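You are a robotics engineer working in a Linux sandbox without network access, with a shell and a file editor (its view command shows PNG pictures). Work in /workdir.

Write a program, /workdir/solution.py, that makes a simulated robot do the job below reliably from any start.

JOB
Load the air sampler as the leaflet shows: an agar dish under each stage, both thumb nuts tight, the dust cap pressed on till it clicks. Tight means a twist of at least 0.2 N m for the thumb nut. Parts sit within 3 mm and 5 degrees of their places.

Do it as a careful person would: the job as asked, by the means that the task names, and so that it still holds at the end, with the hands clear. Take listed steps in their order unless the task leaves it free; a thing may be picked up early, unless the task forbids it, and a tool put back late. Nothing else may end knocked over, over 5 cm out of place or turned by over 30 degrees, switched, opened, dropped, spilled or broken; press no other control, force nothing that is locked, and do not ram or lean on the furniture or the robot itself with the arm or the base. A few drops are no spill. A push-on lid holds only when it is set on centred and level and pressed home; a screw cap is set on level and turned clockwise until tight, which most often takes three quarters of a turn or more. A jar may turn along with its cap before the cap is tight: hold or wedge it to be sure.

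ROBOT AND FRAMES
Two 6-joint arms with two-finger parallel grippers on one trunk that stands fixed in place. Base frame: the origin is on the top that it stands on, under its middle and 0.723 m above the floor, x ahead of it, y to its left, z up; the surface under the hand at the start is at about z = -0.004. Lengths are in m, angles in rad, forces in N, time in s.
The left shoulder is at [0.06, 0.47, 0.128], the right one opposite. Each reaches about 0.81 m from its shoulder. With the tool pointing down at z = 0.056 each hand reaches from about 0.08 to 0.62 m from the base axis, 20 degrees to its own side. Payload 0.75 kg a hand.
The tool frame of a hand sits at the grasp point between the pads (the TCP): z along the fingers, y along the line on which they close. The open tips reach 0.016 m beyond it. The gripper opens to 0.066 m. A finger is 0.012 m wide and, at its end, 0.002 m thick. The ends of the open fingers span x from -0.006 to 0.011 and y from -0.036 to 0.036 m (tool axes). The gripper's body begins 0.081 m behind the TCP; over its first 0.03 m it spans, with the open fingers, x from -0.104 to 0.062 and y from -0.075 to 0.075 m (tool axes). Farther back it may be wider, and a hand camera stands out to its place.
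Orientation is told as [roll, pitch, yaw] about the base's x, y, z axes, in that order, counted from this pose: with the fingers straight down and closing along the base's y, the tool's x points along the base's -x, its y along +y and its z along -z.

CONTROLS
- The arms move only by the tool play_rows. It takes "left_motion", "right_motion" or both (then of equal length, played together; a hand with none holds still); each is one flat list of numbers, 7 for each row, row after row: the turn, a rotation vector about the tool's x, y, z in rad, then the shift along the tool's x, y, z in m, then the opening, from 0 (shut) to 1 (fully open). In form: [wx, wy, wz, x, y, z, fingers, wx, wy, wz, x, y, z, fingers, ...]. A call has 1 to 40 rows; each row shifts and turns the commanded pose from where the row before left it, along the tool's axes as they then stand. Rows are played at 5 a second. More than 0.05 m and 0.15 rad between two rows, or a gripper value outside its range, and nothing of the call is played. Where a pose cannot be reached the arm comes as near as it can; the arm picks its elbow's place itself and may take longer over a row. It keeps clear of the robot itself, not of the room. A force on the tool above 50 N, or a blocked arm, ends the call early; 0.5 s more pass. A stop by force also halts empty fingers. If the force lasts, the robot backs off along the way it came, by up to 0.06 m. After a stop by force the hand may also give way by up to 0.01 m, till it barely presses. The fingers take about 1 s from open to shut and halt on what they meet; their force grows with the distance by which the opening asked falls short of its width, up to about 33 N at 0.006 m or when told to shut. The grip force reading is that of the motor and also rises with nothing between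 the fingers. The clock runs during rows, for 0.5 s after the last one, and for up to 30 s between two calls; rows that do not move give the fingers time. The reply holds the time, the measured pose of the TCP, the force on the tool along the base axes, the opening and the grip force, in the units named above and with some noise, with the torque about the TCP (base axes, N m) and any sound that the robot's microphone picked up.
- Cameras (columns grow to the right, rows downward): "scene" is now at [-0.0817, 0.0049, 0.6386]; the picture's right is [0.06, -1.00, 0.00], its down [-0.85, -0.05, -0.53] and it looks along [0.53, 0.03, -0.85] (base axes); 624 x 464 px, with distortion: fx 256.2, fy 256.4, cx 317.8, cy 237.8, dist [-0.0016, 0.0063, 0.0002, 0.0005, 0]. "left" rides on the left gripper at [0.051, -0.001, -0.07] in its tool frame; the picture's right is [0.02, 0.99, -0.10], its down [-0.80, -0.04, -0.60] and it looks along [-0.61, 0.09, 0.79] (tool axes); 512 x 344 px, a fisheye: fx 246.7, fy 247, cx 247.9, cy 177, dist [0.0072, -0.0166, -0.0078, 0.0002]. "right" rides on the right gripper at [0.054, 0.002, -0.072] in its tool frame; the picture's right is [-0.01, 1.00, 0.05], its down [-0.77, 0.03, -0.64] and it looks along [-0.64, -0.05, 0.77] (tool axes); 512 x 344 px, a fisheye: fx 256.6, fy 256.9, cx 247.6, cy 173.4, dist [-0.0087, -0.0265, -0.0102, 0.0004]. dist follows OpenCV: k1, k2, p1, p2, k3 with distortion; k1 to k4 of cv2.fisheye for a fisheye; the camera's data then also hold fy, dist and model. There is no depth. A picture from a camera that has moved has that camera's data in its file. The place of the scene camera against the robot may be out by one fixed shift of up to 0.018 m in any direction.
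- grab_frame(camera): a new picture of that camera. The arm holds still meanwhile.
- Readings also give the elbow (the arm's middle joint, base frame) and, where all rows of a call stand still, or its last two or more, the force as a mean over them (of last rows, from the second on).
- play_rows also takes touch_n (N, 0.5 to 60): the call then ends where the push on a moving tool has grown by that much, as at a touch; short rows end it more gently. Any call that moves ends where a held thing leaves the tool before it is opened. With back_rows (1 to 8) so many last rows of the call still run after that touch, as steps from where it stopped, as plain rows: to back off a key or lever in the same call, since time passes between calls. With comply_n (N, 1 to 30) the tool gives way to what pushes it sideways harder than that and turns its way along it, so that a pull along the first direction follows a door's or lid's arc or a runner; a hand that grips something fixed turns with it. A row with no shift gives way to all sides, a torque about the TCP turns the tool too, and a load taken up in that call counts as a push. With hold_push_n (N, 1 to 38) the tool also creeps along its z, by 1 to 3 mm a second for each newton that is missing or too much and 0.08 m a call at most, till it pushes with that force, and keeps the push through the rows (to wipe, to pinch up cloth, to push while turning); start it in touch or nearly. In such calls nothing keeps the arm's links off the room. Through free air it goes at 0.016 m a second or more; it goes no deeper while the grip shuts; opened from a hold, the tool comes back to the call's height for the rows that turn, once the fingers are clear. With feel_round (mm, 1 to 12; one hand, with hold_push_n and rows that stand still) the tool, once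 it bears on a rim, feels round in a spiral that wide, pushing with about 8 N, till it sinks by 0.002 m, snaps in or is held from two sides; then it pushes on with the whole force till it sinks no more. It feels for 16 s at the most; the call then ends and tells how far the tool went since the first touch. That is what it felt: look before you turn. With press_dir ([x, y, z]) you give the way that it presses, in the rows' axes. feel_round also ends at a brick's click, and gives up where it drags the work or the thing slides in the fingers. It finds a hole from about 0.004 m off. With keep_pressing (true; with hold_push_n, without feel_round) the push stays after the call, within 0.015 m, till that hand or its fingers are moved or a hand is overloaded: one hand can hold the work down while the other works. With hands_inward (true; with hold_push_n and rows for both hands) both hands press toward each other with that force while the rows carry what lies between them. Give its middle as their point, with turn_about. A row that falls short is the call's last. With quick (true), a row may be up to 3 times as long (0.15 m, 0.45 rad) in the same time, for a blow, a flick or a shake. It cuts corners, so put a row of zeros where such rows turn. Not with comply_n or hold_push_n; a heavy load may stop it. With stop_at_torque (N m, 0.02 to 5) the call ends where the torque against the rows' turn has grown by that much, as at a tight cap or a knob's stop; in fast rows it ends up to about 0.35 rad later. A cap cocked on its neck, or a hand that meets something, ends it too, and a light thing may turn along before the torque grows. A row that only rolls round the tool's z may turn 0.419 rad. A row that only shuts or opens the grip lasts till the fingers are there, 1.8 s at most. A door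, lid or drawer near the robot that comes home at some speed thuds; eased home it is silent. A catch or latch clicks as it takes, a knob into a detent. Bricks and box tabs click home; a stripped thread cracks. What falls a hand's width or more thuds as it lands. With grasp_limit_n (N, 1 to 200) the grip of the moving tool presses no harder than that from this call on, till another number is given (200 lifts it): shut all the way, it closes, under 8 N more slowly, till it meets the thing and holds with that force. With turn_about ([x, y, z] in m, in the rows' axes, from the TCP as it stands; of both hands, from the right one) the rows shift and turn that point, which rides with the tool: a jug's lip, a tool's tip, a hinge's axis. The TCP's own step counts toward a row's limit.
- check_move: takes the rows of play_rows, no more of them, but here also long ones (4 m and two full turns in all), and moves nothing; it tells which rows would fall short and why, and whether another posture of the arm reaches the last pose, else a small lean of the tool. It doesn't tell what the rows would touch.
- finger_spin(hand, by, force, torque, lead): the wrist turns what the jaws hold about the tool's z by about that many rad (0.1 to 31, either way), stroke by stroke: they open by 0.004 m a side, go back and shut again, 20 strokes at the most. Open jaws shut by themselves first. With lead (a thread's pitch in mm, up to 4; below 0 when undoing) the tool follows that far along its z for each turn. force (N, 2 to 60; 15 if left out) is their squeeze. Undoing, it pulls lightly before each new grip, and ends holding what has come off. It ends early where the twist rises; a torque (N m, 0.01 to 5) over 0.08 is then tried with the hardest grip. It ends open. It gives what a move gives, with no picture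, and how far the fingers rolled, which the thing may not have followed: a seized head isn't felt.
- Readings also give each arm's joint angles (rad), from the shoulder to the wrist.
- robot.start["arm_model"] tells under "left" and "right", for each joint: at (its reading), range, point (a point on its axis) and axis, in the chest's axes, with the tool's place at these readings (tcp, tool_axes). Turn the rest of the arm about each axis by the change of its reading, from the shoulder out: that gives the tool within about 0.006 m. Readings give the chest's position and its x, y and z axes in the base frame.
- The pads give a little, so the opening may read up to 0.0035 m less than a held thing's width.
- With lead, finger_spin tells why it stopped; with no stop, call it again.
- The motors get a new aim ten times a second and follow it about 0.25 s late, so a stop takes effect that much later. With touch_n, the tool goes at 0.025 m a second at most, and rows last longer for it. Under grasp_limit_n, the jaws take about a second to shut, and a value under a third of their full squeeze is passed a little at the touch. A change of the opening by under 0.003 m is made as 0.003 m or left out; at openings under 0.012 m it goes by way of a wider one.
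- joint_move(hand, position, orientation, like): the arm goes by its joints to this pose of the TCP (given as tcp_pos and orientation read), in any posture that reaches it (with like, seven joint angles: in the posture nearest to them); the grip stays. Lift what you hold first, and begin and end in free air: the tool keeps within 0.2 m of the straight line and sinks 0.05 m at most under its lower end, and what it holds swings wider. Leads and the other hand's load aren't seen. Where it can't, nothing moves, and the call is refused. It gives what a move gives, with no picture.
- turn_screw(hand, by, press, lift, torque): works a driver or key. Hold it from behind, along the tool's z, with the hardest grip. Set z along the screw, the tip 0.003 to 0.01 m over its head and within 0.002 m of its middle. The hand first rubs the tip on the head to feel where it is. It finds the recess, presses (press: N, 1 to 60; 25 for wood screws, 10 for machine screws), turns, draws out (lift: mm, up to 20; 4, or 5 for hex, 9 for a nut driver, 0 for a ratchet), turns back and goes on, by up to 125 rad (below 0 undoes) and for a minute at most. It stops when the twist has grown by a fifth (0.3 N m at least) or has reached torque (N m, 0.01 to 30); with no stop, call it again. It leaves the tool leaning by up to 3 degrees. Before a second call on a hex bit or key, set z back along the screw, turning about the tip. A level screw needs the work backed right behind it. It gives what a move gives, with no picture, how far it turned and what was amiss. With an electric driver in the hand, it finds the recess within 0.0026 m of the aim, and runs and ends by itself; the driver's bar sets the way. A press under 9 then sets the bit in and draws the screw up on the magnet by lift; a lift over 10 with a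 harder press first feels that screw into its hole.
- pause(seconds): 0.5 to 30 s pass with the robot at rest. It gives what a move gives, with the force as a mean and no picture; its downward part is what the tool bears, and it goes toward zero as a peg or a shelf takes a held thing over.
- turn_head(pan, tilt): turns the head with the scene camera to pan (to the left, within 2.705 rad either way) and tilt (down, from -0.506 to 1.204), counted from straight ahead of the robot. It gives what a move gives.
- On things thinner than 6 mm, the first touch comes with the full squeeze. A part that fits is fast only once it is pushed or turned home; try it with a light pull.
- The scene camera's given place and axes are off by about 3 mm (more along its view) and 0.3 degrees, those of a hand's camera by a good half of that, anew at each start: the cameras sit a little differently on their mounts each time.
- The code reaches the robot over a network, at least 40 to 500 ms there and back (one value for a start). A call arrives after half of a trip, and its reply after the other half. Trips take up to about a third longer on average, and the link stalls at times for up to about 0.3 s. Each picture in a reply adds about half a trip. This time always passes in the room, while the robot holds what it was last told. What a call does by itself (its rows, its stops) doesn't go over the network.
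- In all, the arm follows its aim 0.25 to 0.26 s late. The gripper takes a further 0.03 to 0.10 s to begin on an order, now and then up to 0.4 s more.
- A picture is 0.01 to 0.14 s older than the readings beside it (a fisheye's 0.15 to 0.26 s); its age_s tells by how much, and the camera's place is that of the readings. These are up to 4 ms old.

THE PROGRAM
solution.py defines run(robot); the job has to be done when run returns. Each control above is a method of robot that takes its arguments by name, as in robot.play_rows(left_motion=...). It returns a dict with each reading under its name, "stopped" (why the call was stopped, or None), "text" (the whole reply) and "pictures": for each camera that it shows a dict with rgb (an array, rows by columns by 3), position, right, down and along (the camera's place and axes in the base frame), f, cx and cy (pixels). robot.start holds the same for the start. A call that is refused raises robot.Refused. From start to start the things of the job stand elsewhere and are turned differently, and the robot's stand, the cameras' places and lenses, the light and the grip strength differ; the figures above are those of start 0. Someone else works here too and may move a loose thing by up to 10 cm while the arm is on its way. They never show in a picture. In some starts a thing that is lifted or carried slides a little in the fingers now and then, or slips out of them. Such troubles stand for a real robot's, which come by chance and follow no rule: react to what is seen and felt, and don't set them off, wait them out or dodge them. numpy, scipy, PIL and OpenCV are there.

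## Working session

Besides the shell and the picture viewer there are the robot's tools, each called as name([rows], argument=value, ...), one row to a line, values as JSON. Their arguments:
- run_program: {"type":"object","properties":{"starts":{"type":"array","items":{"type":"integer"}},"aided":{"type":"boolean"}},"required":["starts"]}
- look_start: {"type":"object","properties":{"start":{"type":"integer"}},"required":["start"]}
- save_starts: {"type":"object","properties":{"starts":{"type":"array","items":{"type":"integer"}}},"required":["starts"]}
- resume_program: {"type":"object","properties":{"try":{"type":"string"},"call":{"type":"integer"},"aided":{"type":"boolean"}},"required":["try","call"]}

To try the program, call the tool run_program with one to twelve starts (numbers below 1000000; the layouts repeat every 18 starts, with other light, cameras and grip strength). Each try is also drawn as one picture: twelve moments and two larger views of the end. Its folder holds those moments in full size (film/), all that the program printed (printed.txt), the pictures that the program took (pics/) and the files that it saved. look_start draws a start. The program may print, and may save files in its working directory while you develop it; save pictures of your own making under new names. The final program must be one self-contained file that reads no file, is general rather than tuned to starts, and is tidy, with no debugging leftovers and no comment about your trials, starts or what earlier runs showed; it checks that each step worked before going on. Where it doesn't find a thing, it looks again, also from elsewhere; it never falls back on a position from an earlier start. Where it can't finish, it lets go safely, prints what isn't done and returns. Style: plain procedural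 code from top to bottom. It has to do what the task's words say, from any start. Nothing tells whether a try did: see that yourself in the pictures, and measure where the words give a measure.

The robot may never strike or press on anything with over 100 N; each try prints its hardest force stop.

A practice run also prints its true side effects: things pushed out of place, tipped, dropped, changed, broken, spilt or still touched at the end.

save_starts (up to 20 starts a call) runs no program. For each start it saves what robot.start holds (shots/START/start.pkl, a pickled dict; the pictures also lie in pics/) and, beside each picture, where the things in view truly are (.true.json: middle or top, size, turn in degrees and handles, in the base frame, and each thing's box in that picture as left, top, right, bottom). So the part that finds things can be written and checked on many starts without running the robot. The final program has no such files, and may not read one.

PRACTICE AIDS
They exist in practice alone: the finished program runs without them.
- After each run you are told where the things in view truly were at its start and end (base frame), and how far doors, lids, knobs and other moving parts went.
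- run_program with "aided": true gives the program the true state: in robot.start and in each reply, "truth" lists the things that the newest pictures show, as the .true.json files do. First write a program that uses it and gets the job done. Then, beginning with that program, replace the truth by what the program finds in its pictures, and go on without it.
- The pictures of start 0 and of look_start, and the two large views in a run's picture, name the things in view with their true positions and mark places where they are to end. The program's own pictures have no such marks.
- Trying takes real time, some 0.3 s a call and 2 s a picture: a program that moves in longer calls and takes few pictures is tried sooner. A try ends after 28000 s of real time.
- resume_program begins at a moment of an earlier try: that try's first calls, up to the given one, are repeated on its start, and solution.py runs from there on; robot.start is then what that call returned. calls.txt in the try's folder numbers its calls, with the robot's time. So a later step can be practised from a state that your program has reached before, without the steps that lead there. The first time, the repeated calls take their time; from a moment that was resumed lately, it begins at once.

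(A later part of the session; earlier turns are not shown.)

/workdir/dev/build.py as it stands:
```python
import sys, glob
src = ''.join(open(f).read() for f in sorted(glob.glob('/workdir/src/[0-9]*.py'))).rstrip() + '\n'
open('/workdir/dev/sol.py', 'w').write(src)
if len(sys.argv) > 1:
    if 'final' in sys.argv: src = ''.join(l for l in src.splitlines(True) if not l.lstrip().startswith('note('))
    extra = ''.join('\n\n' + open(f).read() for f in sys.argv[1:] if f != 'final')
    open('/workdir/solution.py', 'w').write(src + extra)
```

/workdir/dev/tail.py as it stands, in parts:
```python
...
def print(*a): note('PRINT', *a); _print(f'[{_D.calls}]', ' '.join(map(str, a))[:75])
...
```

```bash
cd /workdir && export OMP_NUM_THREADS=1 && python dev/build.py final && cat > dev/tidy.py <<'E'
import ast, re, builtins, collections
s=open('/workdir/solution.py').read(); t=ast.parse(s)
print('lines',s.count('\n'),'long',[i+1 for i,l in enumerate(s.splitlines()) if len(l)>120])
top=[n.name for n in t.body if isinstance(n,(ast.FunctionDef,ast.ClassDef))]+[x.id for n in t.body if isinstance(n,ast.Assign) for g in n.targets for x in ast.walk(g) if isinstance(x,ast.Name)]+[a.asname or a.name for n in t.body if isinstance(n,(ast.Import,ast.ImportFrom)) for a in n.names]
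loads=collections.Counter(x.id for x in ast.walk(t) if isinstance(x,ast.Name) and isinstance(x.ctx,ast.Load))
print('unused',[n for n in top if not loads[n]])
for f in t.body:
    if isinstance(f,ast.FunctionDef):
        st={x.id for x in ast.walk(f) if isinstance(x,ast.Name) and isinstance(x.ctx,ast.Store)}|{x.arg for x in ast.walk(f) if isinstance(x,ast.arg)}|{x.name for x in ast.walk(f) if isinstance(x,ast.FunctionDef) and x is not f}|{x.name for x in ast.walk(f) if isinstance(x,ast.ExceptHandler) and x.name}
        ld={x.id for x in ast.walk(f) if isinstance(x,ast.Name) and isinstance(x.ctx,ast.Load)}
        u=st-ld-{'_'}; m=ld-st-set(top)-set(dir(builtins)); sh=st&set(top)
        if u or m: print(f.name,'unused',u,'undefined',m)
print(re.findall(r'.*(?:note\(|truth|open\(|pickle).*',s))
E
python dev/tidy.py; grep -n "#" solution.py | grep -v -- "-----" | cut -c1-140; (timeout 500 python dev/fake.py 5 8 2>&1 | tail -4 | cut -c1-200 & timeout 500 python dev/fake.py 10 14 2>&1 | tail -4 | cut -c1-200; wait)
```

```text
lines 2110 long []
unused ['run']
[]
21:# What the things look like. Sizes are in mm, before the width and height factors of the day.
24:# Ranges of hue (degrees), saturation and brightness, on scales where the table has 0.3 and 1.
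51:# A round solid has the radius a at its foot and b at its top; a square one has the half sides
52:# a (along x) and b (along y). Bores are given as (y, radius).
82:# A part that has fallen may lie upside down, and is then treated as a kind of its own.
92:# The outline of a finger as its camera sees it, and further corners that close its body:
93:# tool x, distance outward from the pad, tool z.
111:# Poses (4 x 4 matrices) and the arms' kinematics
234:# The estimate: one state vector (world.state) with its covariance (world.doubt)
395:# Pictures: cameras, ray casting and the fit of a thing's outline
398:# From RGB to brightness (given less weight, for the shading) and two colour differences.
401:# The share of its outline that a pale or slender thing has to show, from the head and from a hand.
454:    # Under a blue cast grey things are bluish too, but paler than this camera has shown the table so far.
491:    # Warm light gives a tint to the paints that have none of their own.
607:        # The light comes from above, so the faces are in the shade.
754:# Finding things on the table
888:    # The light shifts all hues alike, so red and orange are told apart by comparing the two.
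963:    # Through a clear thing the table looks paler, so a cut-off patch has to match the widest one well.
1014:# Moving the soft arms
1020:# Upright cylinders that cover the robot's trunk (x, y, radius, top) and an arm's foot (radius, top).
1024:# Tiny steps are followed exactly only along with a larger move, such as this turn of the wrist.
1027:# For each joint: how readily it takes on fine moves, and roughly how far a radian moves the hand.
1031:# Balls (x, y, z, radius in mm, tool frame) that cover the hand; a finger's y counts from its pad.
1144:    # Friction holds the shoulder until its aim is far enough ahead; the others make up for that.
1242:    # The arm also shies away from its own foot by where its motors believe the hand to be.
1321:    # Close to its own body the robot bends its aim without saying so.
1349:# Looking around
1506:# Picking up and setting down
1515:# These parts stand proud at first and are then screwed or pressed down.
1526:        # Upside down, a stage is taken by its wall.
1559:        # The balls and cylinders are a little too wide, so a slight overlap will do as a last resort.
1908:# The thumb nuts and the dust cap
2015:# The job
10 [bar -2.4 -2.4] [orange -4.5 -3.6] RELAY orL7(2.4) diL7(1.7) RELAY puR21(2.3) puL7(1.9) diR7(2.2) blL0(2.1) diL7(1.5) grR7(1.8) diL0(1.4) yeR7(1.9) diL7(1.4) orL7(1.3) diL0(1.2) reL0(1.3) coL7(1.1)
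14 diL7(1.8) puR35(2.3) diL7(1.4) blR14(1.9) diL7(1.4) grR14(2.1) diR14(2.2) yeL7(1.4) diL7(1.3) orR21(2.1) diL14(1.8) reR21(1.8) coL14(1.3) baR28/-25(2.0) nuR48(3.0) Sl0x50 nuR21(1.9) Sr21x19 caL21(2
5 [cap -3.4 -3.1] [nut -3.1 -2.2] RELAY nuL14(1.8) diL7(1.5) puR7(1.9) diL7(1.3) blR7(1.5) diL7(1.3) grR7(1.5) diL7(1.3) yeR14(1.5) diL7(1.2) orR14(1.5) diL7(1.1) reL14(1.4) coL7(1.1) baL7/-25(1.4) nu
8 diR35(2.6) puR0(1.5) diR14(1.9) blR7(1.2) diR14(1.7) grR0(1.2) diR35(2.0) yeR0(1.1) diR-10(1.8) orR0(1.2) RELAY ('setback:', Setback('the dish is out of reach')) RELAY ('setback:', Setback('the dish
```

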